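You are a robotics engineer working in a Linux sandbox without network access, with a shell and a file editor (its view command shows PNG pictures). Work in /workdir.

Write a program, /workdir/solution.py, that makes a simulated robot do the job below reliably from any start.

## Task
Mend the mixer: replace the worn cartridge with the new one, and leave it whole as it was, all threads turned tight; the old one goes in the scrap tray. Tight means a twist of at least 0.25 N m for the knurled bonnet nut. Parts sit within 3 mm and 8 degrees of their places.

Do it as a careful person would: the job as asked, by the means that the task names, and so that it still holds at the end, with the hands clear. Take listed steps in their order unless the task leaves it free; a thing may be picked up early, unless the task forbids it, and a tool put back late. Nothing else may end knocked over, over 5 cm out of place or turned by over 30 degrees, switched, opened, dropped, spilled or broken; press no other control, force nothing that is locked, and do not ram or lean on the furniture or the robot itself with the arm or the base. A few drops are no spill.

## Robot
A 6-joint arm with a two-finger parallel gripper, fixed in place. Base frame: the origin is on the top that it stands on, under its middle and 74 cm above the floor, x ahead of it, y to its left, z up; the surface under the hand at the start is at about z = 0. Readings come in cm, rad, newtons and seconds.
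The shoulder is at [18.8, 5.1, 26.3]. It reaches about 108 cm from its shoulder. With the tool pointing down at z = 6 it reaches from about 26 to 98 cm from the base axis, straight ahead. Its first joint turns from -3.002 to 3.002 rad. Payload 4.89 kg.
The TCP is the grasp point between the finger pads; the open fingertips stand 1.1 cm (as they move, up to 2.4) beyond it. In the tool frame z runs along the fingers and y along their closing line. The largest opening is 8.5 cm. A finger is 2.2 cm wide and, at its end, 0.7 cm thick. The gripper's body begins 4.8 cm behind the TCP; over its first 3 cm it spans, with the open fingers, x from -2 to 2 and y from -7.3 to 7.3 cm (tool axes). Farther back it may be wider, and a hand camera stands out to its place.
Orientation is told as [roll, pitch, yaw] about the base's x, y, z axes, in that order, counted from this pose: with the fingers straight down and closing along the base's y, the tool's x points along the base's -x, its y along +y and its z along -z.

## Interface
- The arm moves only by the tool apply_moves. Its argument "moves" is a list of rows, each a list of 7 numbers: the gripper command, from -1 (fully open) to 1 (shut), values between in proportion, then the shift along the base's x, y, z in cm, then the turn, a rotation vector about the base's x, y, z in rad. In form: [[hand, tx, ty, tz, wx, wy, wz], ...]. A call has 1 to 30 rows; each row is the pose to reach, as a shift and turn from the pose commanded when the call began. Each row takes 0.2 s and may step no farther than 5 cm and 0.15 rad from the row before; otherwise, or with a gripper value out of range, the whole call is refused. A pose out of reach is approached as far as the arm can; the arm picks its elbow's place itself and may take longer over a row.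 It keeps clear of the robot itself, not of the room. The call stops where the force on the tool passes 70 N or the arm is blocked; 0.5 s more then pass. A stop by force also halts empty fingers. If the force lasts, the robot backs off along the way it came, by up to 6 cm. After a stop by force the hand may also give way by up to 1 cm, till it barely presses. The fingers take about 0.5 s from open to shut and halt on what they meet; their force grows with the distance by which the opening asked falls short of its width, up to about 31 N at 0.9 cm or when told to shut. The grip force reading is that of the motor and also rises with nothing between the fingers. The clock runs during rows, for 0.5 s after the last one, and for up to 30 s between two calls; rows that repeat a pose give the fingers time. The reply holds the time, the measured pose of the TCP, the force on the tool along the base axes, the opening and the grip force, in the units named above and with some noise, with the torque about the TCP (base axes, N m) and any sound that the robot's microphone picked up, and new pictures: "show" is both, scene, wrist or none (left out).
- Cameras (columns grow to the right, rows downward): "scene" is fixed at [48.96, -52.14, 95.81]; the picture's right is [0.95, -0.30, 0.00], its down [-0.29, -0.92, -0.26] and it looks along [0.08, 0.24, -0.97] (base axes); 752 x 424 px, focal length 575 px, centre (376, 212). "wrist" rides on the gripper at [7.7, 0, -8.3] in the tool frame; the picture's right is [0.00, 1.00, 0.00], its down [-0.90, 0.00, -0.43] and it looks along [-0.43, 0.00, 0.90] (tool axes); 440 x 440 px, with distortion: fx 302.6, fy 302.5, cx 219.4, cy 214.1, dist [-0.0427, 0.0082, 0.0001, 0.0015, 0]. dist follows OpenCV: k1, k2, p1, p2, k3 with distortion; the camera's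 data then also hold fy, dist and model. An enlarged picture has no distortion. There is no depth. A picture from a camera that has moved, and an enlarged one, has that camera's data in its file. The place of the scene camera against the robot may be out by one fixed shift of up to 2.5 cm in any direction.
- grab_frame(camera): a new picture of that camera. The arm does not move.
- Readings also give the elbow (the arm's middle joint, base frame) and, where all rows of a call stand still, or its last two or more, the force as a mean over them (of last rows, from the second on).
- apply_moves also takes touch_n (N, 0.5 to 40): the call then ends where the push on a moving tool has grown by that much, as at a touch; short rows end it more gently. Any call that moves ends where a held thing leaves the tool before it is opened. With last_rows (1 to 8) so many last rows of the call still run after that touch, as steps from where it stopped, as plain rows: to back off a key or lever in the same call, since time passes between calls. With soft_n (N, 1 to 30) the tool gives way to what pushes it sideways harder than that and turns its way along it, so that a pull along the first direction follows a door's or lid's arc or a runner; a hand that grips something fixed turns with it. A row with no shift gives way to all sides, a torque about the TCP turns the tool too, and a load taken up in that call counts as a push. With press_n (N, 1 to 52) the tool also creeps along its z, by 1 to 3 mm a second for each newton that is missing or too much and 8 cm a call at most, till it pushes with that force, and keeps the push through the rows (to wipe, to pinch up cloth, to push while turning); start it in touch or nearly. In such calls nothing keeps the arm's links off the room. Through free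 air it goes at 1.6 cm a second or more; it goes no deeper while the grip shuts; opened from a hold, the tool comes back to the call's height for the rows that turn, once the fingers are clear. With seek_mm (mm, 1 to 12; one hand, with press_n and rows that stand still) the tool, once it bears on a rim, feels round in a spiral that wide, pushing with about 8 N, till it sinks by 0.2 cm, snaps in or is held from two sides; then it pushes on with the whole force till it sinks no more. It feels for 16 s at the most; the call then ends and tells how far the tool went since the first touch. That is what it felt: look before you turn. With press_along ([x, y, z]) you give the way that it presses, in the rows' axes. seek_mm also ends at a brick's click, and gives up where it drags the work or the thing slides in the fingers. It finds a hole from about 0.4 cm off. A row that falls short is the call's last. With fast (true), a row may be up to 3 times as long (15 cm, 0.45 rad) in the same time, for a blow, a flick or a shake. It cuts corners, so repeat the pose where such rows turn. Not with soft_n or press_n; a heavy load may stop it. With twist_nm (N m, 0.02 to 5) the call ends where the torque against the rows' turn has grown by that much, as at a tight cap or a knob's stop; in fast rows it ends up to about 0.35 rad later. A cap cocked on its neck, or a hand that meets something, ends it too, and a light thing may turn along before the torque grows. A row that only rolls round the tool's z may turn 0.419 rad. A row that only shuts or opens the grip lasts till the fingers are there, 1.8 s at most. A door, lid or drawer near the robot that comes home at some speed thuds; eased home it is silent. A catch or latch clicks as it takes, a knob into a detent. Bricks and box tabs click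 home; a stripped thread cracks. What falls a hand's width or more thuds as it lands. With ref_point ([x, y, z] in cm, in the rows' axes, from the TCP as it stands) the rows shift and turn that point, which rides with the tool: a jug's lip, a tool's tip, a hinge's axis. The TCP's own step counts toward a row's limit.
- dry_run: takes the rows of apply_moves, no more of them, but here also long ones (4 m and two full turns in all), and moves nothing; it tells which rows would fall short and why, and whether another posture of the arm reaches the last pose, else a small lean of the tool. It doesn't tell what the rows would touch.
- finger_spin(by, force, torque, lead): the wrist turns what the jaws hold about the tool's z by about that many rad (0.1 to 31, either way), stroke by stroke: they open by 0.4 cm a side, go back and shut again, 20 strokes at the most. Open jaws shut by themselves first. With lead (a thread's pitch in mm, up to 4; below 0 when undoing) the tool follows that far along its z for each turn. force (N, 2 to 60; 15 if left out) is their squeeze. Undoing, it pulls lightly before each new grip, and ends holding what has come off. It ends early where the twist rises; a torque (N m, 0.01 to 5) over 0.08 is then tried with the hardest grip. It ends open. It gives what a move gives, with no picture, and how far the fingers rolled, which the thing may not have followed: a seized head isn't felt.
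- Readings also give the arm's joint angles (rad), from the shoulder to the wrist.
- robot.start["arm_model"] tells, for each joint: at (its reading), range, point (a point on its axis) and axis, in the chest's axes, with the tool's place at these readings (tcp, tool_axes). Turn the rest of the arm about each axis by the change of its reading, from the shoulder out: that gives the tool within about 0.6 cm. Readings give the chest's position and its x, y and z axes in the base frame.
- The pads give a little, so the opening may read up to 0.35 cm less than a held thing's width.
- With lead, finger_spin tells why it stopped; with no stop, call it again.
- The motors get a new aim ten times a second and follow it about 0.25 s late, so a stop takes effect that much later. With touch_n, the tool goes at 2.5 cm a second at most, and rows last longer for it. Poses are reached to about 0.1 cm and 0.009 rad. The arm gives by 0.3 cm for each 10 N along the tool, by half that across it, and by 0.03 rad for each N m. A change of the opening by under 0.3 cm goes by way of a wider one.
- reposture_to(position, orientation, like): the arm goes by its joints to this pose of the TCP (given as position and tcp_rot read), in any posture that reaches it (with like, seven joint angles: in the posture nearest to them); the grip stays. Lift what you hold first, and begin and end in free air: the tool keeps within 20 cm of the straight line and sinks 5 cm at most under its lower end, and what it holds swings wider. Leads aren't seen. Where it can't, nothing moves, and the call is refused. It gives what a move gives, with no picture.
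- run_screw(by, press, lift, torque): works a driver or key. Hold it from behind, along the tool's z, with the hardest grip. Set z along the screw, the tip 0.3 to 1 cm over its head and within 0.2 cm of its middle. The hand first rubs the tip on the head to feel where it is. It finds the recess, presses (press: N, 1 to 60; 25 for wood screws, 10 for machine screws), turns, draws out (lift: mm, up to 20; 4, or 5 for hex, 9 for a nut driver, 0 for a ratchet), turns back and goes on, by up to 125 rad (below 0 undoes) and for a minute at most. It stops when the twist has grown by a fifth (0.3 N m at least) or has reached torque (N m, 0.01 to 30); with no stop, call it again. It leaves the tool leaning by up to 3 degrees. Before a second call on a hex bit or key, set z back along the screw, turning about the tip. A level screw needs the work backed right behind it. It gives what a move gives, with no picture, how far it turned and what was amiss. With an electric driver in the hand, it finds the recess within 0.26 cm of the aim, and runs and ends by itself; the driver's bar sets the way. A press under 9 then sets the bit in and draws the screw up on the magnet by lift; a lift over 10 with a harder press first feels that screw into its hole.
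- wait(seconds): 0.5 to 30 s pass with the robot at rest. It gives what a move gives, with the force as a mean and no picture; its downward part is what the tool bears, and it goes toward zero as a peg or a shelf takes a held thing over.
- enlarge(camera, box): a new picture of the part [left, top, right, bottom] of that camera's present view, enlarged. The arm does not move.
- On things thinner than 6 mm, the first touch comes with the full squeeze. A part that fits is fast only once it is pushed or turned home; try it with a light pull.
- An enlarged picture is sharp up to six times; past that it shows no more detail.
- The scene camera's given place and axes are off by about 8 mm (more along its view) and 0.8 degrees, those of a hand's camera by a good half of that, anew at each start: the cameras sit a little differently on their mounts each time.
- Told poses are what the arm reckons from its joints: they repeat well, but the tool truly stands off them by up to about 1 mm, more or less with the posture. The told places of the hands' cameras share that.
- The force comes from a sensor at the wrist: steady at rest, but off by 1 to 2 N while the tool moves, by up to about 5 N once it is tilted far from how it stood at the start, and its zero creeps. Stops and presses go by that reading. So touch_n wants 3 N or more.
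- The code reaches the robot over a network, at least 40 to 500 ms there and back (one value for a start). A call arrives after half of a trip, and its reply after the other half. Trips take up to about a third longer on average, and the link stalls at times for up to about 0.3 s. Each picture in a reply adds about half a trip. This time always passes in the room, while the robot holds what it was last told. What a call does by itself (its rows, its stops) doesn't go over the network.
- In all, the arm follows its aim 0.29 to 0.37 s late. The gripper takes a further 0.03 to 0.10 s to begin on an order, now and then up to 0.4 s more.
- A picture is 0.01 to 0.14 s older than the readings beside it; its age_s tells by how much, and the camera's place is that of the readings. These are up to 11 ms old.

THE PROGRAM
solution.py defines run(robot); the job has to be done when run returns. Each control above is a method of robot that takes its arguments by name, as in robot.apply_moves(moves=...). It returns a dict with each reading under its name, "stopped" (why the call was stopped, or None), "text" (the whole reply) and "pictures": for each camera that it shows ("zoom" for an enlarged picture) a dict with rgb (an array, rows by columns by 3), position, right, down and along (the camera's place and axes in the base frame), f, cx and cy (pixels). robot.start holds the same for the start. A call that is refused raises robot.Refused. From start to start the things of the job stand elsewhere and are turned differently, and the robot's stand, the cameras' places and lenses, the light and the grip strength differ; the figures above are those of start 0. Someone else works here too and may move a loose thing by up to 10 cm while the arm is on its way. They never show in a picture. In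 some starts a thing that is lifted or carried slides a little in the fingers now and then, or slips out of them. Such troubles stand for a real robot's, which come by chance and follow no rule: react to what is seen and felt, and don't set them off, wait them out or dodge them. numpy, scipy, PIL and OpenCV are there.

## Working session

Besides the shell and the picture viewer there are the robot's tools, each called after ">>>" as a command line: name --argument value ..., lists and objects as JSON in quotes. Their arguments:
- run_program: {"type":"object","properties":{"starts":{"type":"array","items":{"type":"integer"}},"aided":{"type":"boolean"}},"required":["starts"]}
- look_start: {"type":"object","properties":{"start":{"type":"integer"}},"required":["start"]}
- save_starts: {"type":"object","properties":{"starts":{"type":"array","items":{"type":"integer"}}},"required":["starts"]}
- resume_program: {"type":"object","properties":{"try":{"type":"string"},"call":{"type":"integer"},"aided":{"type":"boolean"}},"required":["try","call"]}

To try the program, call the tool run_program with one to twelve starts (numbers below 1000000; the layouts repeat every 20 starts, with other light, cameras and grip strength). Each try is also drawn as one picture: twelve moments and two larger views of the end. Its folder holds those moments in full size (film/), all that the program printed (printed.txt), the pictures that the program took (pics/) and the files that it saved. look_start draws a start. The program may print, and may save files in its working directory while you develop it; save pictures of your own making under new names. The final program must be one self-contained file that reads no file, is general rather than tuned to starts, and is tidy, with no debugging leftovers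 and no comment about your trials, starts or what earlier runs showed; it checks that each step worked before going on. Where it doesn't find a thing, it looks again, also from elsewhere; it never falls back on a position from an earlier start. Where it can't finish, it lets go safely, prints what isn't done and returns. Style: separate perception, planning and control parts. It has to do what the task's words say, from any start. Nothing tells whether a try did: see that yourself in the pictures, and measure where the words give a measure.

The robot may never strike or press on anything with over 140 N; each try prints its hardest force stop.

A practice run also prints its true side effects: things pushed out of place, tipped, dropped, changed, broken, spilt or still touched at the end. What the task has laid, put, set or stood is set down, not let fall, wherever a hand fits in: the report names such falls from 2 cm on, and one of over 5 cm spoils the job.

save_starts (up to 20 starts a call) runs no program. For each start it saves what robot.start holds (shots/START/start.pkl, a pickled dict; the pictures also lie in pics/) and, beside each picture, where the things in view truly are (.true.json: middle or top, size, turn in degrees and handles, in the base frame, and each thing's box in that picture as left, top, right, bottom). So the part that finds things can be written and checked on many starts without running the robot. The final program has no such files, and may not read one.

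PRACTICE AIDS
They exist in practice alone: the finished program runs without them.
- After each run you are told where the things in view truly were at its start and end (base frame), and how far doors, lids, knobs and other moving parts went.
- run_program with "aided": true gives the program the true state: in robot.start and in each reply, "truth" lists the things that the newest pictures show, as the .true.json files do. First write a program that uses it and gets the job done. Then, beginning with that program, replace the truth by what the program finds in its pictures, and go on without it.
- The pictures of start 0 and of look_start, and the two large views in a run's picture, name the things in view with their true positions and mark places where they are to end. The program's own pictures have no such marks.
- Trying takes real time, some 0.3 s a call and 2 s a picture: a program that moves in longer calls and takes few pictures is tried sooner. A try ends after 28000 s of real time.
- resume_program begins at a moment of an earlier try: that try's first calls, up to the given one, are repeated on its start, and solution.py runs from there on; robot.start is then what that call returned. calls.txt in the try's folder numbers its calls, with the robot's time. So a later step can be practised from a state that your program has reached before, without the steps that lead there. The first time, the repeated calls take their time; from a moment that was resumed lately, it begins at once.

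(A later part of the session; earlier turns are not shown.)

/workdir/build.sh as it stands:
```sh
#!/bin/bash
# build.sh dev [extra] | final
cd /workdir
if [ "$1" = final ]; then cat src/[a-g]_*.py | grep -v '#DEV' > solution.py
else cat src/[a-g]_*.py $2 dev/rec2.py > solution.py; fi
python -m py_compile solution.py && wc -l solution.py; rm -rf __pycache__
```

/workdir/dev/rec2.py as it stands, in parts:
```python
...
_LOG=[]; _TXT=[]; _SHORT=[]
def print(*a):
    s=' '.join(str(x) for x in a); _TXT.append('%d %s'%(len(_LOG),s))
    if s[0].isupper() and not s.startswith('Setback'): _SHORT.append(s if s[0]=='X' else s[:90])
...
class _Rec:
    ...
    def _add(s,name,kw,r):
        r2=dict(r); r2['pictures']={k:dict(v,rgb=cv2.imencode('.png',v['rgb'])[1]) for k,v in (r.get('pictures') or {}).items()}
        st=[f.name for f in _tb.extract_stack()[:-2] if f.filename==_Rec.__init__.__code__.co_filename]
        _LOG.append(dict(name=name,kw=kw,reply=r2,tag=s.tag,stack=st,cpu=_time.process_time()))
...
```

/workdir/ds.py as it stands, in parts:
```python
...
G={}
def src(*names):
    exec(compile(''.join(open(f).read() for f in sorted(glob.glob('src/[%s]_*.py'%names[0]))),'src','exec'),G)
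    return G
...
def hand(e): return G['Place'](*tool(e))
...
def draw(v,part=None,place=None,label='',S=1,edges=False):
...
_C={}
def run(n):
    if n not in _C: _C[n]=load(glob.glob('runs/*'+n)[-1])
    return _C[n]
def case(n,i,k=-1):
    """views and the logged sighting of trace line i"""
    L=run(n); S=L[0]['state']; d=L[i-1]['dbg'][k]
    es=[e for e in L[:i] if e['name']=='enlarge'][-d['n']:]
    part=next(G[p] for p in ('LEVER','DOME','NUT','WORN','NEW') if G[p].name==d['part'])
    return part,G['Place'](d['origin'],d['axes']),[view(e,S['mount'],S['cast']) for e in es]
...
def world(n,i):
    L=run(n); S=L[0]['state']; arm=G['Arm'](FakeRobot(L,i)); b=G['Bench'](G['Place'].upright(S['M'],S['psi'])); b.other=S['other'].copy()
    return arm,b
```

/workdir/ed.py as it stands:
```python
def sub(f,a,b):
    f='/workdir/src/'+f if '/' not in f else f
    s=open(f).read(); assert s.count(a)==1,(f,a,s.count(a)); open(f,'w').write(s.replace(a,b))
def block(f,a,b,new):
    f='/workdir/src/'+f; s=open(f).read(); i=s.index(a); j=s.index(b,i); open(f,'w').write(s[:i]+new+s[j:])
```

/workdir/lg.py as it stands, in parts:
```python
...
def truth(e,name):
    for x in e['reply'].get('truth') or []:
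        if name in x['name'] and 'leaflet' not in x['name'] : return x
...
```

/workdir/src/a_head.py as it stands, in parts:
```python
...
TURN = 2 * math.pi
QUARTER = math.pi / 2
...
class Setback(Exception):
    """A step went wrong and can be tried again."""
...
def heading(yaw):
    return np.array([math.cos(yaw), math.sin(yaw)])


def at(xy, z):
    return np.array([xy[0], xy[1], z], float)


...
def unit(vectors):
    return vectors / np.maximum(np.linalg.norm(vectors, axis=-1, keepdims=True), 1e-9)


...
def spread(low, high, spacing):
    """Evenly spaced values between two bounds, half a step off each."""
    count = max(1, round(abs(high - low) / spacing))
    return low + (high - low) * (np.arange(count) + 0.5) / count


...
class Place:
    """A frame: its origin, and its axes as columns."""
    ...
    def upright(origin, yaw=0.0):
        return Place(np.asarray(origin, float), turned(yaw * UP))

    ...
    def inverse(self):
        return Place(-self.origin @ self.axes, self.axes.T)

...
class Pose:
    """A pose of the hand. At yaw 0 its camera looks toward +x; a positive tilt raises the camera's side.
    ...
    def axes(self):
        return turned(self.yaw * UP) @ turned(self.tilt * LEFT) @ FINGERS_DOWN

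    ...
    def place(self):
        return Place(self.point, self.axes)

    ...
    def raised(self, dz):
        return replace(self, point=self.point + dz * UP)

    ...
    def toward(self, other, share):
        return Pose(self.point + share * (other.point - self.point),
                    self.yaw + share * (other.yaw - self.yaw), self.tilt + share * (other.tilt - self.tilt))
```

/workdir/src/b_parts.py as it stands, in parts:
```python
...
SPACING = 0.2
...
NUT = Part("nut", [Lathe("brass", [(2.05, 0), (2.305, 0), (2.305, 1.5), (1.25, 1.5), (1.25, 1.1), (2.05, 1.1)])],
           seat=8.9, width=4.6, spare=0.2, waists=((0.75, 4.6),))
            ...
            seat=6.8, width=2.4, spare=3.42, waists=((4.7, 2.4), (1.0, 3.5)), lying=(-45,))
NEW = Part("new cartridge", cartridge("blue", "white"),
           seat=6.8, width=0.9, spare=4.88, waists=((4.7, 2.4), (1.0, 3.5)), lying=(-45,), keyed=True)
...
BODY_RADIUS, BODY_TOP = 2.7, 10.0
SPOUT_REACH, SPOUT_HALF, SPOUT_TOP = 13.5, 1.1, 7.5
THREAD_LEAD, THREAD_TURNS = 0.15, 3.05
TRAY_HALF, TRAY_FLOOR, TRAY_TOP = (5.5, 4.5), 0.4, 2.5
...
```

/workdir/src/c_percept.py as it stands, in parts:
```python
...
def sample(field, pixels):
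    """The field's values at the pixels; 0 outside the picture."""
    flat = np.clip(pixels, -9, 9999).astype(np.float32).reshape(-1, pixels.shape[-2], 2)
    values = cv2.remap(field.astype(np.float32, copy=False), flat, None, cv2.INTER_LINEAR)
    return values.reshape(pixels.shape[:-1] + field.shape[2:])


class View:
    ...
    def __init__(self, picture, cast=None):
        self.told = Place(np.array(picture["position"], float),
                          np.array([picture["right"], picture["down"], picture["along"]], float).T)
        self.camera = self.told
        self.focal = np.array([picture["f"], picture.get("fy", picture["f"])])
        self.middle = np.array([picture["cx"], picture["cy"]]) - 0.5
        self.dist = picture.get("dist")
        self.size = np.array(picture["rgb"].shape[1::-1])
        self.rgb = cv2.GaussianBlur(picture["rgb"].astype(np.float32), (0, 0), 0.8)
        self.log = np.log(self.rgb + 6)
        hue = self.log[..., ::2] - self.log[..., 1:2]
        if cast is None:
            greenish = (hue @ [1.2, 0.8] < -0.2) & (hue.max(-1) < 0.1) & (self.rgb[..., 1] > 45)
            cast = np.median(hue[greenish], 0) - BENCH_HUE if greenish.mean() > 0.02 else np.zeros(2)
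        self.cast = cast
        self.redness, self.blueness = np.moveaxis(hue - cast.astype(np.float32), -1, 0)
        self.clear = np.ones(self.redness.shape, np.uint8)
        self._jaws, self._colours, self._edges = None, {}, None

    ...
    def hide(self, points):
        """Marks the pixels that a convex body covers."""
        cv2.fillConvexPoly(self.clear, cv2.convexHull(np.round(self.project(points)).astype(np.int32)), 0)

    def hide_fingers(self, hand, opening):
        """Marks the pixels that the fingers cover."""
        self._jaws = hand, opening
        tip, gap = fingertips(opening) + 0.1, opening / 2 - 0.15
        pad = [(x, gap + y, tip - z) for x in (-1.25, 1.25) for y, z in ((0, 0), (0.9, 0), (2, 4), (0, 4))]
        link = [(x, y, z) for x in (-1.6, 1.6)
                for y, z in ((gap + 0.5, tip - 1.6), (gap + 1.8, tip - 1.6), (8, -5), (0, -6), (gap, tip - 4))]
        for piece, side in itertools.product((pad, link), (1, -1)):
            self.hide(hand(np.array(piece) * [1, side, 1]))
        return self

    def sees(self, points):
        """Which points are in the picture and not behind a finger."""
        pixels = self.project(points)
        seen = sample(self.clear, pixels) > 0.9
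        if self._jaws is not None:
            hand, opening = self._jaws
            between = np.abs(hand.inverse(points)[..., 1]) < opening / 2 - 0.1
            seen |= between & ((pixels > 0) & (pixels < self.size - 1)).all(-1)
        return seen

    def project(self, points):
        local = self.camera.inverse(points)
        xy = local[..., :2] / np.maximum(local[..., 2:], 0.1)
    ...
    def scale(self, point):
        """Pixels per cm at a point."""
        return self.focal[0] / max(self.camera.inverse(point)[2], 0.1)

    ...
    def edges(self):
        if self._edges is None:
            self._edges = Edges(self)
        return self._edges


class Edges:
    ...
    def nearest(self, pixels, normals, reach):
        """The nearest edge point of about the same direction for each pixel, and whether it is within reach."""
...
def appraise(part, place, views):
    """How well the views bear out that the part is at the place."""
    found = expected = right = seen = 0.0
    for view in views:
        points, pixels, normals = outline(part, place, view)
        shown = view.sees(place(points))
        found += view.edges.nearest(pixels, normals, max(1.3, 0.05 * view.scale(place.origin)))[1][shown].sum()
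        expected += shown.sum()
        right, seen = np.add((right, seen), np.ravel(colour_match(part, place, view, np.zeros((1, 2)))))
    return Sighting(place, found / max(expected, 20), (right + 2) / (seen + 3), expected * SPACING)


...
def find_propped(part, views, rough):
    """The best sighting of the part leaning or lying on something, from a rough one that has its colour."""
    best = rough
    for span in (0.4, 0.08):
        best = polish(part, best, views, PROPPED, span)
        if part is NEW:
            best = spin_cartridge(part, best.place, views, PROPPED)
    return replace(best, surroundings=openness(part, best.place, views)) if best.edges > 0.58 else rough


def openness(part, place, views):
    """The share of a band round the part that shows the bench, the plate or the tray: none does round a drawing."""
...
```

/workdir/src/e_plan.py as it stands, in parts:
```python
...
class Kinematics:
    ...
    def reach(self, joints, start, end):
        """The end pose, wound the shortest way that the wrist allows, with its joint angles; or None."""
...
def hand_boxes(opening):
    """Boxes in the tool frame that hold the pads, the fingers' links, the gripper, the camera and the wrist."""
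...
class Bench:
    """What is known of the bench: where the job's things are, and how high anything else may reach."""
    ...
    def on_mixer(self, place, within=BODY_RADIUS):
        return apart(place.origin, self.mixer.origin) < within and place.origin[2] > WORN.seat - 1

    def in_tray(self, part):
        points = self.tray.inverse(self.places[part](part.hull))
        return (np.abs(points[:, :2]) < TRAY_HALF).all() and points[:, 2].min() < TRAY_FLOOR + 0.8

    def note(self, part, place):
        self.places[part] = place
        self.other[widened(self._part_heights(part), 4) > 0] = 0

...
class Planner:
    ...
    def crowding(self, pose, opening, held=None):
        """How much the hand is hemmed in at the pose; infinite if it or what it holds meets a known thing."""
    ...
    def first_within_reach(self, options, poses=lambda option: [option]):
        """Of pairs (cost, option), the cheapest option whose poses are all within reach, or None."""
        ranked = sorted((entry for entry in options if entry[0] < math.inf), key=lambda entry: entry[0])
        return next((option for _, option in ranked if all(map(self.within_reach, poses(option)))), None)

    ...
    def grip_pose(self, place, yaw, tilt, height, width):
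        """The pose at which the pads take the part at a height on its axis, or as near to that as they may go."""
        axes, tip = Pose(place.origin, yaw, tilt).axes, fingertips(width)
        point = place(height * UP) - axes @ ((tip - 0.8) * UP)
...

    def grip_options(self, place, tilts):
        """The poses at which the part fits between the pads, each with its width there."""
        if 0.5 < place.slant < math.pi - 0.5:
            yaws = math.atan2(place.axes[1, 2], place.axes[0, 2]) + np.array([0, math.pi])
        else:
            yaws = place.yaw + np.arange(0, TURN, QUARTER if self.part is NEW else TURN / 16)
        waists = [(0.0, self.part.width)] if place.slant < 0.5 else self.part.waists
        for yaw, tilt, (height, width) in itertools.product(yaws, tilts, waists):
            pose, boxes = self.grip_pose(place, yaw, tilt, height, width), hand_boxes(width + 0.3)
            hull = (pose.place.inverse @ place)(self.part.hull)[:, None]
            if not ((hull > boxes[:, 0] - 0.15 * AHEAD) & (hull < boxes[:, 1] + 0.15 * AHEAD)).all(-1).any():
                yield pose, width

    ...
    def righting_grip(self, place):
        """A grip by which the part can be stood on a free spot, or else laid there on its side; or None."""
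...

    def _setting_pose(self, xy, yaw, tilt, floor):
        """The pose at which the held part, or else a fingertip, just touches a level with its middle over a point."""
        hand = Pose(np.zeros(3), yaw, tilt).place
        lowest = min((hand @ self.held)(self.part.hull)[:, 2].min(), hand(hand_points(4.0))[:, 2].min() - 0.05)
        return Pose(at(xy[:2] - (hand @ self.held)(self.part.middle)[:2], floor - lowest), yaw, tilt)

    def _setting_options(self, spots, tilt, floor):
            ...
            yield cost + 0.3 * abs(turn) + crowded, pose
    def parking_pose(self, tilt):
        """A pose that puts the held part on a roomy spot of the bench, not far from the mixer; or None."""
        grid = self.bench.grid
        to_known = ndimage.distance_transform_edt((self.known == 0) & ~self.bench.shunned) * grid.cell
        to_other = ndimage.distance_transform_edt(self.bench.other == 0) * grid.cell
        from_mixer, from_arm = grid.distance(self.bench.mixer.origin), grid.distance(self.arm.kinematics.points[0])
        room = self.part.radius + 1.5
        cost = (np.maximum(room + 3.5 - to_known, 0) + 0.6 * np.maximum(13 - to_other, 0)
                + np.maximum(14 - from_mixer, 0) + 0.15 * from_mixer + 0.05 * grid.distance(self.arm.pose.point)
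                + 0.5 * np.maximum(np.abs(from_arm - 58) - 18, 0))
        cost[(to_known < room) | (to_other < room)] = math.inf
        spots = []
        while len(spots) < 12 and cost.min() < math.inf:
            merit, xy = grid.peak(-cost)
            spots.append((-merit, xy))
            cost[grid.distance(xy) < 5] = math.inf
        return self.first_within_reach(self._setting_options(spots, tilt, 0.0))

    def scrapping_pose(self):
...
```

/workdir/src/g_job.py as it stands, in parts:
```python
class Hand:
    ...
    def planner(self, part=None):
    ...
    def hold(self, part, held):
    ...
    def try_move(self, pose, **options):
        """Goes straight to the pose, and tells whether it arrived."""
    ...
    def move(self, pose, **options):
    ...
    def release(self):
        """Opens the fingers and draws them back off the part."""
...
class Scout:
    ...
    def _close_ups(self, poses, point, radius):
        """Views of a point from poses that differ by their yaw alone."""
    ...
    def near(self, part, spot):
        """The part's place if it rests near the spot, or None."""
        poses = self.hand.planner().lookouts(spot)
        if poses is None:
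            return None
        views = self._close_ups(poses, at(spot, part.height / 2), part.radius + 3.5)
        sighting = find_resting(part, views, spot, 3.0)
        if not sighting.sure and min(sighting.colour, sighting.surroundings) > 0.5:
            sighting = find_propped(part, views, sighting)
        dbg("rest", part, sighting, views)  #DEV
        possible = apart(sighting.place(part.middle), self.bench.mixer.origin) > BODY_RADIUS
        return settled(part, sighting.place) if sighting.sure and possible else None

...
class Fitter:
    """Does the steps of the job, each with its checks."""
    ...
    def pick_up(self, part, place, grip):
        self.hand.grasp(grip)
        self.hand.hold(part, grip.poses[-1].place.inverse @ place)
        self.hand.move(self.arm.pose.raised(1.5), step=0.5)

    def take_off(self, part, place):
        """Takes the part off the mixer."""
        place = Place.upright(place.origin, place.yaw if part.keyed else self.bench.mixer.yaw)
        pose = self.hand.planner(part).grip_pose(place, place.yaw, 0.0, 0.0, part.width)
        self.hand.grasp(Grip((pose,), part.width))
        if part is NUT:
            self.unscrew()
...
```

View /workdir/v/spout.png

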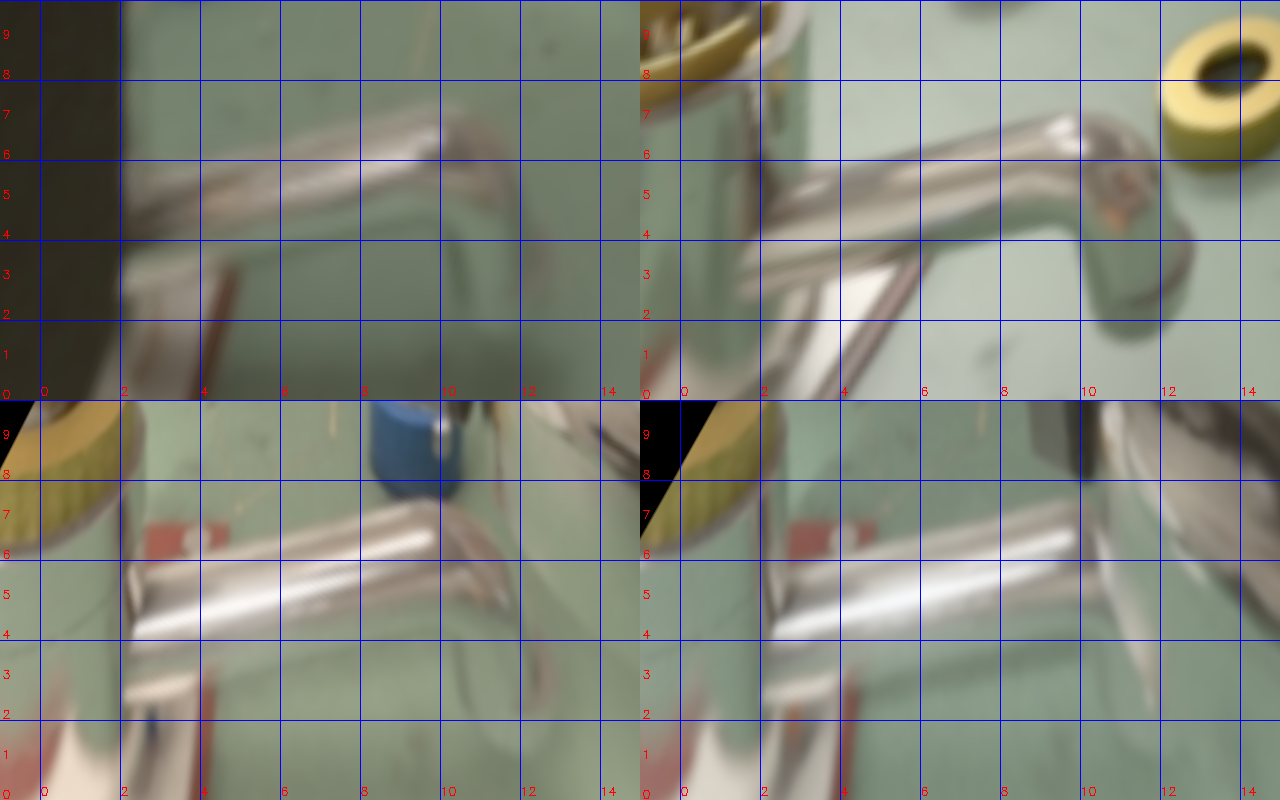

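```bash
cd /workdir && cp -r src v/src_026 && python - <<'E'
from ed import *
sub('b_parts.py','''SPOUT_REACH, SPOUT_HALF, SPOUT_TOP = 13.5, 1.1, 7.5
''','''SPOUT_REACH, SPOUT_HALF, SPOUT_TOP = 13.0, 1.1, 7.1
SPOUT_AXIS = ((2.0, 0, 4.0), (10.0, 0, 5.7), (11.5, 0, 3.0))
''')
sub('c_percept.py','''        self._jaws = hand, opening
        tip, gap''','''        tip, gap''')
sub('c_percept.py','''            self.hide(hand(np.array(piece) * [1, side, 1]))
        return self

    def sees(self, points):
        """Which points are in the picture and not behind a finger."""
''','''            self.hide(hand(np.array(piece) * [1, side, 1]))
        self._jaws = hand, opening, 1 - self.clear
        return self

    def hide_mixer(self, mixer):
        """Marks the pixels that the mixer's body and spout cover."""
        self.hide(mixer([at(NUT.width / 2 * heading(angle), z) for angle in spread(0, TURN, 0.3) for z in (1, BODY_TOP)]))
        ball = (SPOUT_HALF + 0.1) * unit(np.array(list(itertools.product(range(-2, 3), repeat=3))))
        for ends in itertools.pairwise(SPOUT_AXIS):
            self.hide(mixer(np.vstack([ball + end for end in ends])))
        return self

    def sees(self, points):
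        """Which points are in the picture and not hidden."""
''')
sub('c_percept.py','''            hand, opening = self._jaws
            between = np.abs(hand.inverse(points)[..., 1]) < opening / 2 - 0.1
            seen |= between & ((pixels > 0) & (pixels < self.size - 1)).all(-1)
''','''            hand, opening, fingers = self._jaws
            between = np.abs(hand.inverse(points)[..., 1]) < opening / 2 - 0.1
            seen |= between & (sample(fingers, pixels) > 0.05)
''')
sub('c_percept.py','''        expected += shown.sum()
''','''        expected += max(shown.sum(), 0.3 * len(shown))
''')
sub('g_job.py','''        views = self._close_ups(poses, at(spot, part.height / 2), part.radius + 3.5)
''','''        views = [view.hide_mixer(self.bench.mixer)
                 for view in self._close_ups(poses, at(spot, part.height / 2), part.radius + 3.5)]
''')
# grips
sub('e_plan.py','''        if 0.5 < place.slant < math.pi - 0.5:
            yaws = math.atan2(place.axes[1, 2], place.axes[0, 2]) + np.array([0, math.pi])
        else:
            yaws = place.yaw + np.arange(0, TURN, QUARTER if self.part is NEW else TURN / 16)
        waists = [(0.0, self.part.width)] if place.slant < 0.5 else self.part.waists
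        for yaw, tilt, (height, width) in itertools.product(yaws, tilts, waists):
            pose, boxes = self.grip_pose(place, yaw, tilt, height, width), hand_boxes(width + 0.3)
            hull = (pose.place.inverse @ place)(self.part.hull)[:, None]
''','''        part = self.part
        if 0.5 < place.slant < math.pi - 0.5:
            yaws = math.atan2(place.axes[1, 2], place.axes[0, 2]) + np.array([0, math.pi])
            end_faces = [(part.height / 2, part.height)] if part.height < part.width else []
            ways = [*itertools.product(yaws, part.waists), *itertools.product(yaws + QUARTER, end_faces)]
        else:
            yaws = place.yaw + np.arange(0, TURN, QUARTER if part is NEW else TURN / 16)
            ways = itertools.product(yaws, [(part.spare + 0.8, part.width)] if place.slant < 0.5 else part.waists)
        for (yaw, (height, width)), tilt in itertools.product(ways, tilts):
            pose, boxes = self.grip_pose(place, yaw, tilt, height, width), hand_boxes(width + 0.3)
            hull = (pose.place.inverse @ place)(part.hull)[:, None]
''')
sub('e_plan.py','''        return self.first_within_reach(self._setting_options(spots, tilt, 0.0))
''','''        lying = (Pose(np.zeros(3), 0.0, tilt).place @ self.held).slant > 0.5

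        def with_next_grips(pose):
            return [pose] + [Pose(pose.point, pose.yaw + turn) for turn in (0.0, math.pi) if lying]

        return self.first_within_reach(self._setting_options(spots, tilt, 0.0), with_next_grips)
''')
sub('e_plan.py','''    def in_tray(self, part):''','''    def under_spout(self, points):
        along, across, z = self.mixer.inverse(points).T
        return ((along > 0) & (along < SPOUT_REACH) & (np.abs(across) < SPOUT_HALF + 0.2) & (z < SPOUT_TOP - 2)).any()

    def in_tray(self, part):''')
sub('e_plan.py','''    def _setting_pose(self''','''    def way_out(self, opening):
        """The nearest pose, just off the bench, that draws the held part from under the spout; or None."""
        start, mixer = self.arm.pose.raised(0.3), self.bench.mixer
        for distance, turn in itertools.product(np.arange(1, 14), np.arange(0, TURN, TURN / 24)):
            end = replace(start, point=start.point + at(distance * heading(mixer.yaw + turn), 0))
            points = (end.place @ self.held)(self.part.hull)
            if self.bench.under_spout(points) or np.hypot(*mixer.inverse(points)[:, :2].T).min() < BODY_RADIUS:
                continue
            if all(self.crowding(start.toward(end, share), opening) < math.inf for share in np.linspace(0.1, 1, 10)):
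                return end
        return None

    def _setting_pose(self''')
sub('g_job.py','''        self.hand.hold(part, grip.poses[-1].place.inverse @ place)
        self.hand.move(self.arm.pose.raised(1.5), step=0.5)
''','''        self.hand.hold(part, grip.poses[-1].place.inverse @ place)
        if self.bench.under_spout(place(part.hull)):
            way_out = self.hand.planner().way_out(grip.width + grip.room)
            print("way out", way_out and (way_out.point - self.arm.pose.point).round(1))  #DEV
            if way_out is None or not self.hand.try_move(way_out, step=0.4, touch_n=6):
                self.hand.release()
                raise Setback("it is caught under the spout")
        self.hand.move(self.arm.pose.raised(1.5), step=0.5)
''')
E
cat > t.py <<'E'
from ds import *
src('a-g'); G['print']=lambda *a:None
deg=lambda *a:np.degrees(a).round()
for n,i in (('026_start157',99),('026_start155',331),('026_start154',64),('026_start153',270),('026_start153',276)):
    arm,b=world(n,i); p,pl,vs=case(n,i)
    if not b.on_mixer(pl):
        vs=[v.hide_mixer(b.mixer) for v in vs]; s=G['find_resting'](p,vs,pl(p.middle),3.); print(n,s.edges,s.colour,s.surroundings,s.sure); pl=G['settled'](p,s.place)
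    if p.name=='nut':
        for k in ('LEVER','DOME'): b.places.pop(G[k])
    if p.name[0]=='n' and p.name!='nut': b.places.clear()
    b.note(p,pl); t0=time.time()
    g=G['Planner'](b,arm,p,None).righting_grip(pl)
    if g is None: print(n,'none'); continue
    q=g.poses[0]; print(n,q.point.round(1),deg(q.yaw,q.tilt,g.tilt_after),g.width,g.room,b.under_spout(pl(p.hull)))
    arm.pose,arm.joints=arm.reach(q); arm.width=g.width; P=G['Planner'](b,arm,p,q.place.inverse@pl)
    if b.under_spout(pl(p.hull)): w=P.way_out(g.width+g.room); print(' out',w and (w.point-q.point).round(1))
    k=P.parking_pose(g.tilt_after); print(' park',k.point.round(1),deg(k.yaw,k.tilt),'%.1fs'%(time.time()-t0))
E
python t.py
```

```text
026_start157 0.5928753180661578 0.992367379805621 0.90928227 True
026_start157 [ 29.2 -40.1   3.4] [-69.  10.  10.] 3.8 1.8 False
 park [ 29.9 -41.7   3.4] [-39.  10.] 0.2s
026_start155 [ 41.  -26.5  16.2] [-78.  20.   0.] 0.9 1.8 False
 park [ 33.2 -37.6   7.6] [-78.   0.] 0.1s
026_start154 0.5498721227621484 0.9924759303822237 0.87498814 True
026_start154 [ 39.3 -29.2   3.6] [-48.   0.   0.] 2.52 1.8 False
 park [ 29.2 -29.8   3.6] [-48.   0.] 0.1s
026_start153 0.875 0.8687597325559756 0.93651646 True
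026_start153 [ 41.1 -17.3   2.4] [91.  0.  0.] 4.6 1.8 True
 out [ 1.6 -8.9  0.3]
 park [ 36.  -26.7   2.4] [91.  0.] 0.3s
026_start153 0.8068181818181818 0.9676470772501061 0.83652765 True
026_start153 [ 41.2 -17.3   2.4] [113.   0.   0.] 4.6 1.8 True
 out [ 1.6 -8.9  0.3]
 park [ 36.  -26.7   2.4] [83.  0.] 0.3s
```

```bash
cd /workdir && cat > th.py <<'E'
from ds import *
import sys
from multiprocessing import Pool
from ds import _C
src('a-e'); G['print']=lambda *a:None
def job(n):
    L=run(n); S=L[0]['state']; M=G['Place'].upright(S['M'],S['psi']); k=0
    for i,e in enumerate(L):
        for d in e.get('dbg',[]):
            if d['kind']!='rest': continue
            q=M.inverse(d['origin'])
            if math.hypot(q[0]-np.clip(q[0],0,12),q[1])>9.5: continue
            p,pl,vs=case(n,i+1); k+=1
            was=G['replace'](G['appraise'](p,pl,vs),surroundings=G['openness'](p,pl,vs))
            p,pl,vs=case(n,i+1); vs=[v.hide_mixer(M) for v in vs]
            s=G['find_resting'](p,vs,pl(p.middle),3.)
            if not s.sure and min(s.colour,s.surroundings)>.5: s=G['find_propped'](p,vs,s)
            t=truth(e,'bonnet' if p.name=='nut' else p.name) or dict(centre=[0,0,0],tilt=-1); off=lambda s:np.linalg.norm(s.place(p.middle)-t['centre'])
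            ok=off(s)<.6 and abs(math.degrees(s.place.slant)-t['tilt'])<9
            print('RIGHT' if ok and s.sure else 'FALSE' if s.sure else 'MISSED' if min(off(s),off(was))<1.5 else 'none',n[:3],n[9:],i+1,p.name[:5],'was',was.sure,'e%.2f off %.1f'%(was.edges,off(was)),'> e%.2f c%.2f s%.2f off %.2f'%(s.edges,s.colour,s.surroundings,off(s)),round(math.degrees(s.place.slant)),t['tilt'],flush=True)
    _C.clear(); return k
with Pool(2) as P: print('tried',sum(P.map(job,[os.path.basename(d) for g in sys.argv[1:] for d in sorted(glob.glob('runs/'+g))],1)))
E
OMP_NUM_THREADS=1 timeout 570 python th.py '018*' '024*' '025*' '026*' > v/th.txt; cut -d' ' -f1 v/th.txt | sort | uniq -c; grep -E '^(FALSE|MISSED)' v/th.txt; grep '^RIGHT.*was False' v/th.txt; grep '^none' v/th.txt | sort -t'>' -k2 -r | head -8
```

```text
      3 FALSE
      1 MISSED
    120 RIGHT
     59 none
      1 tried
FALSE 026 131 477 dome was False e0.31 off 21.0 > e0.60 c0.95 s0.70 off 20.79 90 0
FALSE 026 151 64 dome was False e0.12 off 2.8 > e0.51 c0.98 s0.99 off 0.43 1 10
FALSE 026 151 78 dome was True e0.80 off 0.1 > e0.51 c0.96 s0.77 off 0.43 0 10
MISSED 026 154 50 lever was False e0.44 off 0.3 > e0.45 c0.95 s0.84 off 0.36 90 90
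RIGHT 024 125 67 dome was False e0.30 off 1.7 > e0.71 c0.93 s0.97 off 0.08 2 0
RIGHT 024 126 67 dome was False e0.17 off 0.6 > e0.89 c0.99 s1.00 off 0.08 2 0
RIGHT 024 126 308 nut was False e0.14 off 2.2 > e0.95 c0.82 s0.93 off 0.08 0 0
RIGHT 024 130 151 dome was False e0.42 off 0.2 > e0.67 c0.98 s0.95 off 0.09 179 180
RIGHT 025 132 274 new c was False e0.28 off 0.4 > e0.89 c0.98 s0.62 off 0.12 25 25
RIGHT 025 133 560 lever was False e0.47 off 2.6 > e0.74 c0.98 s0.99 off 0.15 179 180
RIGHT 025 132 291 new c was False e0.25 off 0.2 > e0.86 c0.98 s0.65 off 0.10 25 25
RIGHT 025 137 451 dome was False e0.21 off 0.4 > e0.82 c0.99 s0.99 off 0.07 1 0
RIGHT 026 153 270 nut was False e0.46 off 0.2 > e0.88 c0.87 s0.94 off 0.24 179 180
RIGHT 026 153 276 nut was False e0.53 off 0.2 > e0.81 c0.97 s0.84 off 0.24 179 180
none 025 131 175 worn  was False e0.83 off 72.1 > e0.83 c0.12 s0.93 off 72.13 0 -1
none 025 131 218 worn  was False e0.80 off 15.4 > e0.80 c0.16 s0.92 off 15.42 0 90
none 024 120 376 nut was False e0.43 off 19.9 > e0.65 c0.20 s0.59 off 19.95 91 180
none 024 130 329 nut was False e0.39 off 8.9 > e0.62 c0.03 s0.05 off 9.34 0 0
none 025 135 166 nut was False e0.56 off 42.5 > e0.58 c0.02 s0.64 off 42.48 86 -1
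none 026 153 283 nut was False e0.27 off 7.3 > e0.56 c0.04 s0.02 off 7.26 0 180
none 024 120 179 nut was False e0.49 off 8.7 > e0.52 c0.06 s0.02 off 9.39 1 0
none 024 130 315 nut was False e0.24 off 7.9 > e0.52 c0.04 s0.02 off 9.36 1 0
```

```bash
cd /workdir && cat > mkres.py <<'E'
# harness for resume_program: mkres.py RUN:LINE:STEP ...  (keyed by the hand's position)
from ds import *
import sys
src('a-e'); T=[]
for a in sys.argv[1:]:
    n,i,step=a.split(':'); i=int(i); L=run(n); S=L[0]['state']; pl={}
    for key,name in (('LEVER','lever'),('DOME','dome'),('NUT','bonnet'),('WORN','worn'),('NEW','new cart')):
        t=next((truth(e,name) for e in L[i::-1] if truth(e,name)),None)
        if t:
            p=G[key]; ax=G['turned'](math.radians(t['yaw']-90)*G['UP']); pl[key]=([float(x) for x in np.array(t['centre'])-ax@p.middle],math.radians(t['yaw']-90))
    T.append(dict(pos=L[i]['st']['position'],M=S['M'].tolist(),psi=float(S['psi']),mount=S['mount'].tolist(),pl=pl,step=int(step))); print(n,L[i]['st']['time'],L[i]['name'])
open('dev/res.py','w').write('\n\n_RES=%r\n'%T+'''
_run1,_b0,_f0=run,Bench.__init__,Fitter.__init__
def run(robot):
    global STEPS,calibrate,mixer_guesses
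    r=min(_RES,key=lambda r:np.linalg.norm(np.subtract(r['pos'],robot.start['position'])))
    STEPS=STEPS[r['step']:]; calibrate=lambda *a:(Place.upright(r['M'],r['psi']),np.array(r['mount']))
    mixer_guesses=lambda *a:[np.array(r['M'][:2])]
    def b(self,m):
        _b0(self,m)
        for k,v in r['pl'].items():
            p=globals()[k]; q=Place.upright(*v)
            if not self.on_mixer(q) or p is NEW: self.places[p]=q
    def f(self,*a):
        _f0(self,*a); self.untouched={s[1] for s in STEPS[1:-4]}
    Bench.__init__,Fitter.__init__=b,f
    _run1(robot)
''')
E
python mkres.py 026_start153:255:2 026_start154:49:0 026_start155:330:4 026_start157:98:0; ./build.sh dev dev/res.py; for a in 153:255 154:49 155:330 157:98; do grep -E "^ *${a#*:}\b" runs/026_start${a%:*}/calls.txt; done; head -5 runs/026_start153/calls.txt
```

```text
026_start153 482.6 enlarge
026_start154 90.7 enlarge
026_start155 701.6 enlarge
026_start157 157.9 enlarge
1994 solution.py
255 483.0 s enlarge
49 90.9 s enlarge
330 702.0 s enlarge
98 158.0 s enlarge
1 0.3 s grab_frame
2 1.0 s grab_frame
3 4.6 s apply_moves
4 8.1 s apply_moves
5 8.6 s grab_frame
```

```bash
cd /workdir && cat > t.py <<'E'
from ds import *
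src('a-g'); G['print']=lambda *a:None
ims=[]
for n,i in (('026_start131',477),('026_start151',78),('026_start154',50)):
    arm,b=world(n,i); p,pl,vs=case(n,i); vs=[v.hide_mixer(b.mixer) for v in vs]; s=G['find_resting'](p,vs,pl(p.middle),3.)
    r=G['find_propped'](p,vs,s); print(n,s.edges,s.sure,r.edges,math.degrees(r.place.slant))
    if not s.sure: s=r
    h=b.mixer.inverse(s.place(p.hull)); print(' nearest to axis',np.hypot(h[:,0],h[:,1]).min(),'low',h[:,2].min(),[v.sees(s.place(G['outline'](p,s.place,v)[0])).mean().round(2) for v in vs])
    ims+=[cv2.resize(draw(v,p,s.place,'%s %d'%(n[-3:],i)),(440,440)) for v in vs]
cv2.imwrite('v/u153.png',np.vstack([np.hstack(ims[0::2]),np.hstack(ims[1::2])]))
E
python t.py
```

```text
026_start131 0.6 True 0.5987841945288754 89.48656503242026
 nearest to axis 2.2584612557830916 low -0.0087323185688426 [np.float64(0.67), np.float64(0.88)]
026_start151 0.5055555555555555 True 0.8064516129032258 12.05782175145543
 nearest to axis 3.957465151884492 low 0.0336620115428936 [np.float64(1.0), np.float64(1.0)]
026_start154 0.44527363184079605 False 0.44527363184079605 89.6174643193879
 nearest to axis 5.601571788435682 low -0.057809082317871185 [np.float64(0.92), np.float64(0.98)]
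```

View /workdir/v/u153.png

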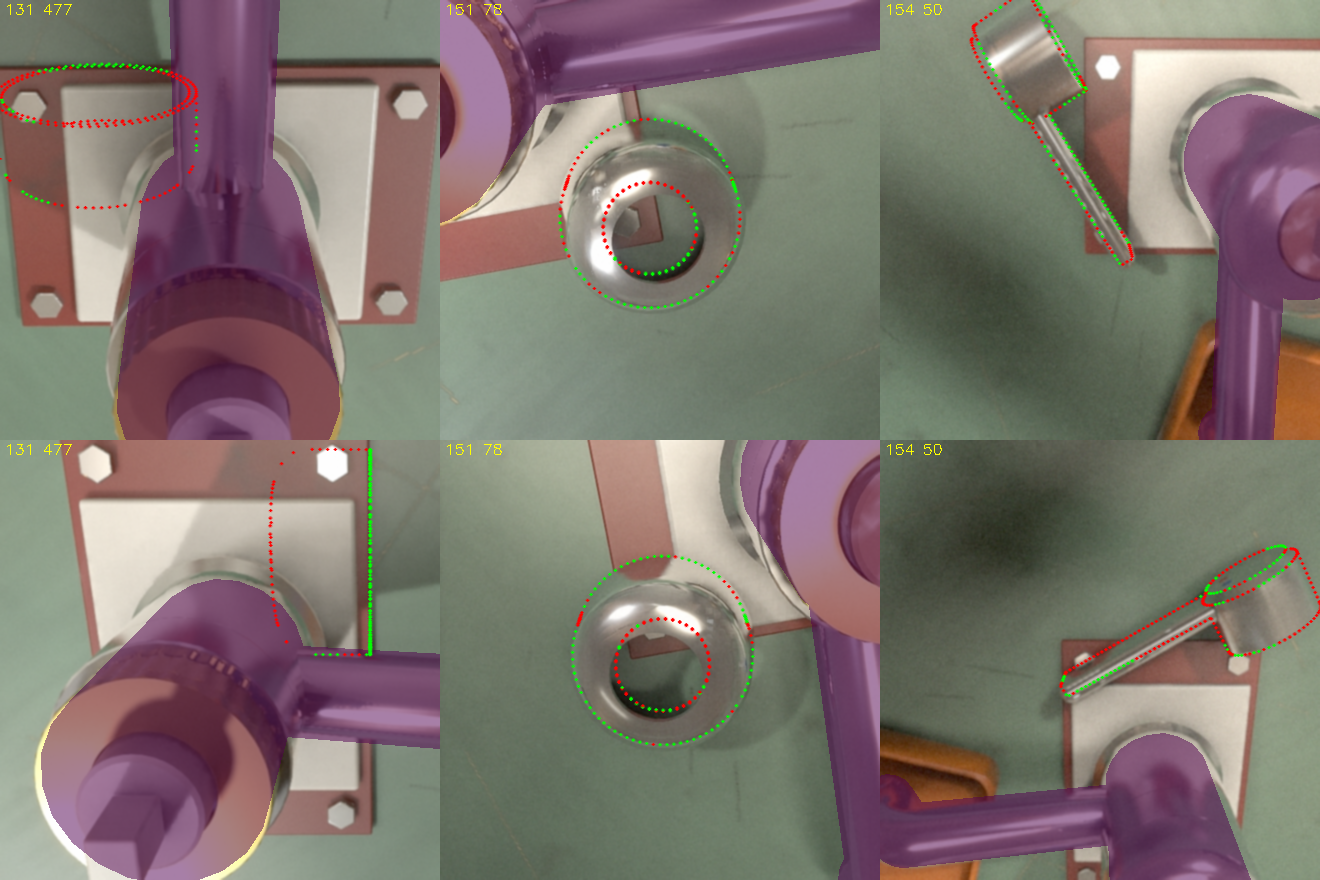

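```bash
cd /workdir && python - <<'E'
from ed import *
sub('c_percept.py','''        shown = view.sees(place(points))
        found += view.edges.nearest(pixels, normals, max(1.3, 0.05 * view.scale(place.origin)))[1][shown].sum()
        expected += max(shown.sum(), 0.3 * len(shown))
''','''        scale, shown = view.scale(place.origin), view.sees(place(points))
        overlaps = (spatial.distance.cdist(pixels, pixels) < 0.45 * SPACING * scale).sum(1)
        found += (view.edges.nearest(pixels, normals, max(1.3, 0.05 * scale))[1] / overlaps)[shown].sum()
        expected += max((shown / overlaps).sum(), (0.3 / overlaps).sum())
''')
sub('c_percept.py','''    """How well the views bear out that the part is at the place."""''','''    """How well the views bear out that the part is at the place. Edges that overlap in a view count once."""''')
sub('c_percept.py','''    return replace(best, surroundings=openness(part, best.place, views)) if best.edges > 0.58 else rough
''','''    better = best.edges > max(0.58, rough.edges + 0.08)
    return replace(best, surroundings=openness(part, best.place, views)) if better else rough
''')
sub('g_job.py','''        if not sighting.sure and min(sighting.colour, sighting.surroundings) > 0.5:''','''        if sighting.edges < 0.56 and min(sighting.colour, sighting.surroundings) > 0.5:''')
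sub('c_percept.py','''        self.hide(mixer([at(NUT.width / 2 * heading(angle), z) for angle in spread(0, TURN, 0.3) for z in (1, BODY_TOP)]))
''','''        girth = [NUT.width / 2 * heading(angle) for angle in spread(0, TURN, 0.3)]
        self.hide(mixer([at(xy, z) for xy in girth for z in (1, BODY_TOP)]))
''')
E
cat > te.py <<'E'
from ds import *
import sys
from multiprocessing import Pool
from ds import _C
src('a-e'); G['print']=lambda *a:None
def job(n):
    L=run(n); S=L[0]['state']; M=G['Place'].upright(S['M'],S['psi']); o=[]
    for i,e in enumerate(L):
        for d in e.get('dbg',[]):
            p,pl,vs=case(n,i+1)
            s=G['appraise'](p,pl,vs)
            t=truth(e,'bonnet' if p.name=='nut' else p.name) or dict(centre=[0,0,0],tilt=-1); off=np.linalg.norm(pl(p.middle)-t['centre'])
            o.append((d['kind'],p.name[:5],int(round(math.degrees(pl.slant)/90)),bool(off<.6 and abs(math.degrees(pl.slant)-t['tilt'])<9),d['edges'],s.edges,s.colour,n,i+1,off))
    _C.clear(); return o
with Pool(2) as P: R=sum(P.map(job,[os.path.basename(d) for g in sys.argv[1:] for d in sorted(glob.glob('runs/'+g))],1),[])
pickle.dump(R,open('v/te.pkl','wb'))
for k in sorted({r[:4] for r in R}):
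    a=np.array([r[4:6] for r in R if r[:4]==k and r[6]>.45])
    if len(a): q=(0,10,50) if k[3] else (50,90,100); print(*k,len(a),np.percentile(a[:,0],q).round(2),np.percentile(a[:,1],q).round(2))
E
OMP_NUM_THREADS=1 timeout 570 python te.py '019*' '024*' '025*' '026*'
```

```text
held dome 0 False 2 [0.43 0.49 0.5 ] [0.43 0.47 0.48]
held dome 0 True 170 [0.47 0.71 0.82] [0.49 0.7  0.82]
held dome 1 True 5 [0.71 0.71 0.74] [0.69 0.69 0.7 ]
held lever 0 False 4 [0.35 0.4  0.43] [0.34 0.38 0.39]
held lever 0 True 167 [0.74 0.81 0.88] [0.73 0.81 0.88]
held lever 1 True 64 [0.65 0.79 0.85] [0.63 0.79 0.85]
held new c 0 True 60 [0.67 0.78 0.87] [0.68 0.77 0.85]
held new c 1 True 2 [0.61 0.63 0.71] [0.5  0.53 0.68]
held nut 0 True 158 [0.64 0.83 0.87] [0.65 0.83 0.88]
held nut 1 True 5 [0.62 0.64 0.67] [0.63 0.63 0.66]
held worn  0 True 126 [0.4  0.61 0.77] [0.4  0.61 0.75]
held worn  1 True 9 [0.68 0.68 0.75] [0.67 0.71 0.75]
mixer dome 0 True 63 [0.6  0.63 0.68] [0.58 0.62 0.65]
mixer lever 0 False 1 [0.31 0.31 0.31] [0.3 0.3 0.3]
mixer lever 0 True 39 [0.72 0.77 0.82] [0.73 0.77 0.83]
mixer lever 1 False 13 [0.32 0.36 0.46] [0.31 0.37 0.4 ]
mixer lever 1 True 1 [0.85 0.85 0.85] [0.88 0.88 0.88]
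mixer new c 0 False 3 [0.43 0.45 0.45] [0.38 0.41 0.42]
mixer new c 0 True 45 [0.72 0.76 0.81] [0.75 0.78 0.83]
mixer nut 0 True 56 [0.66 0.73 0.77] [0.65 0.72 0.76]
mixer worn  0 False 1 [0.39 0.39 0.39] [0.35 0.35 0.35]
mixer worn  0 True 12 [0.65 0.7  0.77] [0.64 0.69 0.76]
mixer worn  1 True 3 [0.72 0.72 0.73] [0.73 0.73 0.74]
rest dome 0 False 2 [0.29 0.4  0.42] [0.31 0.42 0.45]
rest dome 0 True 66 [0.21 0.73 0.79] [0.19 0.67 0.75]
rest dome 1 False 12 [0.3  0.44 0.46] [0.26 0.32 0.34]
rest dome 1 True 5 [0.6  0.63 0.69] [0.6  0.61 0.67]
rest dome 2 True 5 [0.54 0.58 0.66] [0.5  0.54 0.61]
rest lever 0 False 9 [0.49 0.53 0.56] [0.5  0.53 0.54]
rest lever 0 True 80 [0.46 0.67 0.75] [0.45 0.67 0.75]
rest lever 1 False 15 [0.32 0.36 0.39] [0.32 0.39 0.41]
rest lever 1 True 62 [0.44 0.57 0.63] [0.47 0.6  0.66]
rest lever 2 False 8 [0.21 0.47 0.47] [0.18 0.44 0.45]
rest lever 2 True 24 [0.53 0.6  0.71] [0.54 0.59 0.72]
rest new c 0 False 6 [0.2  0.26 0.28] [0.18 0.27 0.29]
rest new c 0 True 51 [0.77 0.83 0.87] [0.78 0.83 0.87]
rest new c 1 False 4 [0.19 0.26 0.29] [0.21 0.27 0.3 ]
rest new c 1 True 7 [0.59 0.61 0.67] [0.63 0.65 0.74]
rest nut 0 True 68 [0.88 0.9  0.92] [0.86 0.89 0.92]
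rest nut 1 False 2 [0.15 0.15 0.15] [0.15 0.15 0.15]
rest nut 1 True 9 [0.79 0.83 0.9 ] [0.83 0.87 0.92]
rest nut 2 False 1 [0.83 0.83 0.83] [0.82 0.82 0.82]
rest nut 2 True 6 [0.53 0.65 0.8 ] [0.52 0.64 0.8 ]
rest worn  0 False 1 [0.24 0.24 0.24] [0.23 0.23 0.23]
rest worn  0 True 41 [0.56 0.64 0.72] [0.56 0.64 0.72]
rest worn  1 False 10 [0.17 0.27 0.36] [0.18 0.31 0.38]
rest worn  1 True 10 [0.28 0.49 0.59] [0.29 0.49 0.62]
```

```bash
cd /workdir && ./build.sh dev dev/res.py; (OMP_NUM_THREADS=1 nohup python th.py '018*' '024*' '025*' '026*' > v/th.txt 2>&1 &) ; sleep 1
```

```text
1997 solution.py
```

>>> resume_program --try "runs/026_start153" --call 255 --aided true

```text
start 153: the program ran to its end; ended at 483 s after 0 calls; force stops 0; side effects: none; picture: runs/027_start153/film.png
truly, at the start (base frame, cm): new cartridge middle [55.7, -8.9, 3.3], turned -35.0 degrees; chrome dome middle [40.9, -10.0, 10.0], turned 10.0 degrees; mixer lever middle [41.4, -13.2, 12.8], turned 10.0 degrees; scrap tray top [62.4, -24.5, 0.4], turned -45.0 degrees; fill valve leaflet middle [30.2, 40.1, 13.3], turned -45.0 degrees; mixer leaflet middle [65.7, 5.9, 13.3], turned -45.0 degrees
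truly, at the end (base frame, cm): new cartridge middle [55.7, -8.9, 3.3], turned -35.0 degrees; knurled bonnet nut middle [41.0, -17.1, 0.8], turned -40.0 degrees; chrome dome middle [48.5, -29.6, 1.2], turned -167.0 degrees; mixer lever middle [38.5, -32.6, 1.3], turned 10.0 degrees; worn cartridge middle [40.9, -10.2, 10.1], turned 10.0 degrees; scrap tray top [62.4, -24.5, 0.4], turned -45.0 degrees; scrap tray middle [62.4, -24.5, 1.3], turned -45.0 degrees
X Traceback (most recent call last):
  File "solution.py", line 1990, in run
    try: _run(rec)
         ~~~~^^^^^
  File "solution.py", line 1957, in run
    _run1(robot)
    ~~~~~^^^^^^^
  File "solution.py", line 1918, in run
    eyes = Eyes(robot, arm)
  File "solution.py", line 1412, in __init__
    self.first = View(robot.start["pictures"]["wrist"])
                      ~~~~~~~~~~~~~~~~~~~~~~~^^^^^^^^^
KeyError: 'wrist'
 cpu 0
```

>>> resume_program --try "runs/026_start154" --call 49 --aided true

```text
start 154: the program ran to its end; ended at 91 s after 0 calls; force stops 0; side effects: none; picture: runs/028_start154/film.png
truly, at the start (base frame, cm): new cartridge middle [64.1, -31.5, 3.3], turned 55.0 degrees; chrome dome middle [47.9, -31.3, 10.0], turned 10.0 degrees; mixer lever middle [48.5, -34.5, 12.8], turned 10.0 degrees; scrap tray top [53.3, -43.1, 0.4], turned -5.0 degrees
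truly, at the end (base frame, cm): new cartridge middle [64.1, -31.5, 3.3], turned 55.0 degrees; knurled bonnet nut middle [47.9, -31.3, 9.6], turned 10.0 degrees; chrome dome middle [47.9, -31.3, 10.0], turned 10.0 degrees; mixer lever middle [41.5, -31.7, 1.8], turned -49.0 degrees; worn cartridge middle [48.0, -31.4, 10.1], turned 10.0 degrees; scrap tray top [53.3, -43.1, 0.4], turned -5.0 degrees; scrap tray middle [53.3, -43.1, 1.3], turned -5.0 degrees; mixer leaflet middle [77.8, -19.4, 13.3], turned -49.0 degrees
X Traceback (most recent call last):
  File "solution.py", line 1990, in run
    try: _run(rec)
         ~~~~^^^^^
  File "solution.py", line 1957, in run
    _run1(robot)
    ~~~~~^^^^^^^
  File "solution.py", line 1918, in run
    eyes = Eyes(robot, arm)
  File "solution.py", line 1412, in __init__
    self.first = View(robot.start["pictures"]["wrist"])
                      ~~~~~~~~~~~~~~~~~~~~~~~^^^^^^^^^
KeyError: 'wrist'
 cpu 0
```

>>> resume_program --try "runs/026_start155" --call 330 --aided true

```text
start 155: the program ran to its end; ended at 702 s after 0 calls; force stops 0; side effects: none; picture: runs/029_start155/film.png
truly, at the start (base frame, cm): new cartridge middle [51.4, -30.2, 3.3], turned -30.0 degrees; chrome dome middle [40.9, -24.2, 10.0], turned 10.0 degrees; mixer lever middle [41.4, -27.4, 12.8], turned 10.0 degrees; scrap tray top [62.4, -38.7, 0.4], turned -45.0 degrees; mixer leaflet middle [68.2, -17.7, 13.3], turned -51.0 degrees
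truly, at the end (base frame, cm): new cartridge middle [40.9, -25.3, 12.3], turned 9.0 degrees; knurled bonnet nut middle [33.9, -49.2, 0.8], turned 71.0 degrees; chrome dome middle [34.9, -39.2, 1.2], turned -19.0 degrees; mixer lever middle [26.9, -34.2, 1.3], turned 144.0 degrees; worn cartridge middle [63.5, -39.5, 3.7], turned -126.0 degrees; scrap tray top [63.7, -39.5, 0.4], turned -40.0 degrees; mixer leaflet middle [68.2, -17.7, 13.3], turned -51.0 degrees; scrap tray middle [63.7, -39.5, 1.3], turned -40.0 degrees
X Traceback (most recent call last):
  File "solution.py", line 1990, in run
    try: _run(rec)
         ~~~~^^^^^
  File "solution.py", line 1957, in run
    _run1(robot)
    ~~~~~^^^^^^^
  File "solution.py", line 1918, in run
    eyes = Eyes(robot, arm)
  File "solution.py", line 1412, in __init__
    self.first = View(robot.start["pictures"]["wrist"])
                      ~~~~~~~~~~~~~~~~~~~~~~~^^^^^^^^^
KeyError: 'wrist'
 cpu 0
```

>>> resume_program --try "runs/026_start157" --call 98 --aided true

```text
start 157: the program ran to its end; ended at 158 s after 0 calls; force stops 0; side effects: none; picture: runs/030_start157/film.png
truly, at the start (base frame, cm): new cartridge middle [51.6, -17.0, 3.3], turned -147.0 degrees; chrome dome middle [40.9, -24.2, 10.0], turned 10.0 degrees; mixer lever middle [41.4, -27.4, 12.8], turned 10.0 degrees; scrap tray top [59.9, -31.9, 0.4], turned 90.0 degrees; scrap tray middle [59.9, -31.9, 1.3], turned 90.0 degrees; mixer leaflet middle [65.9, -6.1, 13.3], turned -42.0 degrees
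truly, at the end (base frame, cm): new cartridge middle [51.6, -17.0, 3.3], turned -147.0 degrees; chrome dome middle [40.9, -24.2, 10.0], turned 10.0 degrees; mixer lever middle [32.4, -39.7, 1.5], turned 21.0 degrees; worn cartridge middle [40.9, -24.3, 10.1], turned 10.0 degrees; scrap tray top [59.9, -31.9, 0.4], turned 90.0 degrees; scrap tray middle [59.9, -31.9, 1.3], turned 90.0 degrees
X Traceback (most recent call last):
  File "solution.py", line 1990, in run
    try: _run(rec)
         ~~~~^^^^^
  File "solution.py", line 1957, in run
    _run1(robot)
    ~~~~~^^^^^^^
  File "solution.py", line 1918, in run
    eyes = Eyes(robot, arm)
  File "solution.py", line 1412, in __init__
    self.first = View(robot.start["pictures"]["wrist"])
                      ~~~~~~~~~~~~~~~~~~~~~~~^^^^^^^^^
KeyError: 'wrist'
 cpu 0
```

```bash
cd /workdir && python - <<'E'
from ed import *
sub('/workdir/mkres.py',"pl=pl,step=int(step))","pl=pl,step=int(step),st={k:v for k,v in {**L[0]['reply'],**L[i]['st']}.items() if k not in ('pictures','text','truth')})")
sub('/workdir/mkres.py',"""    r=min(_RES,key=lambda r:np.linalg.norm(np.subtract(r['pos'],robot.start['position'])))
""","""    w=robot.wait(seconds=0.5); r=min(_RES,key=lambda r:np.linalg.norm(np.subtract(r['pos'],w['position'])))
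    robot.start={**r['st'],**w,'pictures':robot.grab_frame(camera='wrist')['pictures']}; _LOG.clear(); robot._add('start',{},robot.start)
""")
E
python mkres.py 026_start153:255:2 026_start154:49:0 026_start155:330:4 026_start157:98:0; ./build.sh dev dev/res.py; grep -c 'np\.float\|array(' dev/res.py; head -c 600 dev/res.py
```

```text
026_start153 482.6 enlarge
026_start154 90.7 enlarge
026_start155 701.6 enlarge
026_start157 157.9 enlarge
1998 solution.py
2


_RES=[{'pos': [33.05, -25.08, 18.48], 'M': [41.00563237331423, -10.159468588977921, 0.0], 'psi': -1.3964384456812182, 'mount': [0.3560254460581949, -0.32605155329869073, -0.6482356682827882, -0.0046965811017524155, -0.010836539318050321, -0.005130375794600931], 'pl': {'LEVER': ([37.93937685840231, -29.42054816940009, 0.040000000000000036], -1.3962634015954636), 'DOME': ([48.5, -29.6, -0.025000000000000133], -4.485496177625427), 'NUT': ([41.0, -17.1, 0.05000000000000049], -2.2689280275926285), 'WORN': ([40.87568925512663, -10.06212691457829, 6.834999999999999], -1.3962634015954636), 'NEW': ([
```

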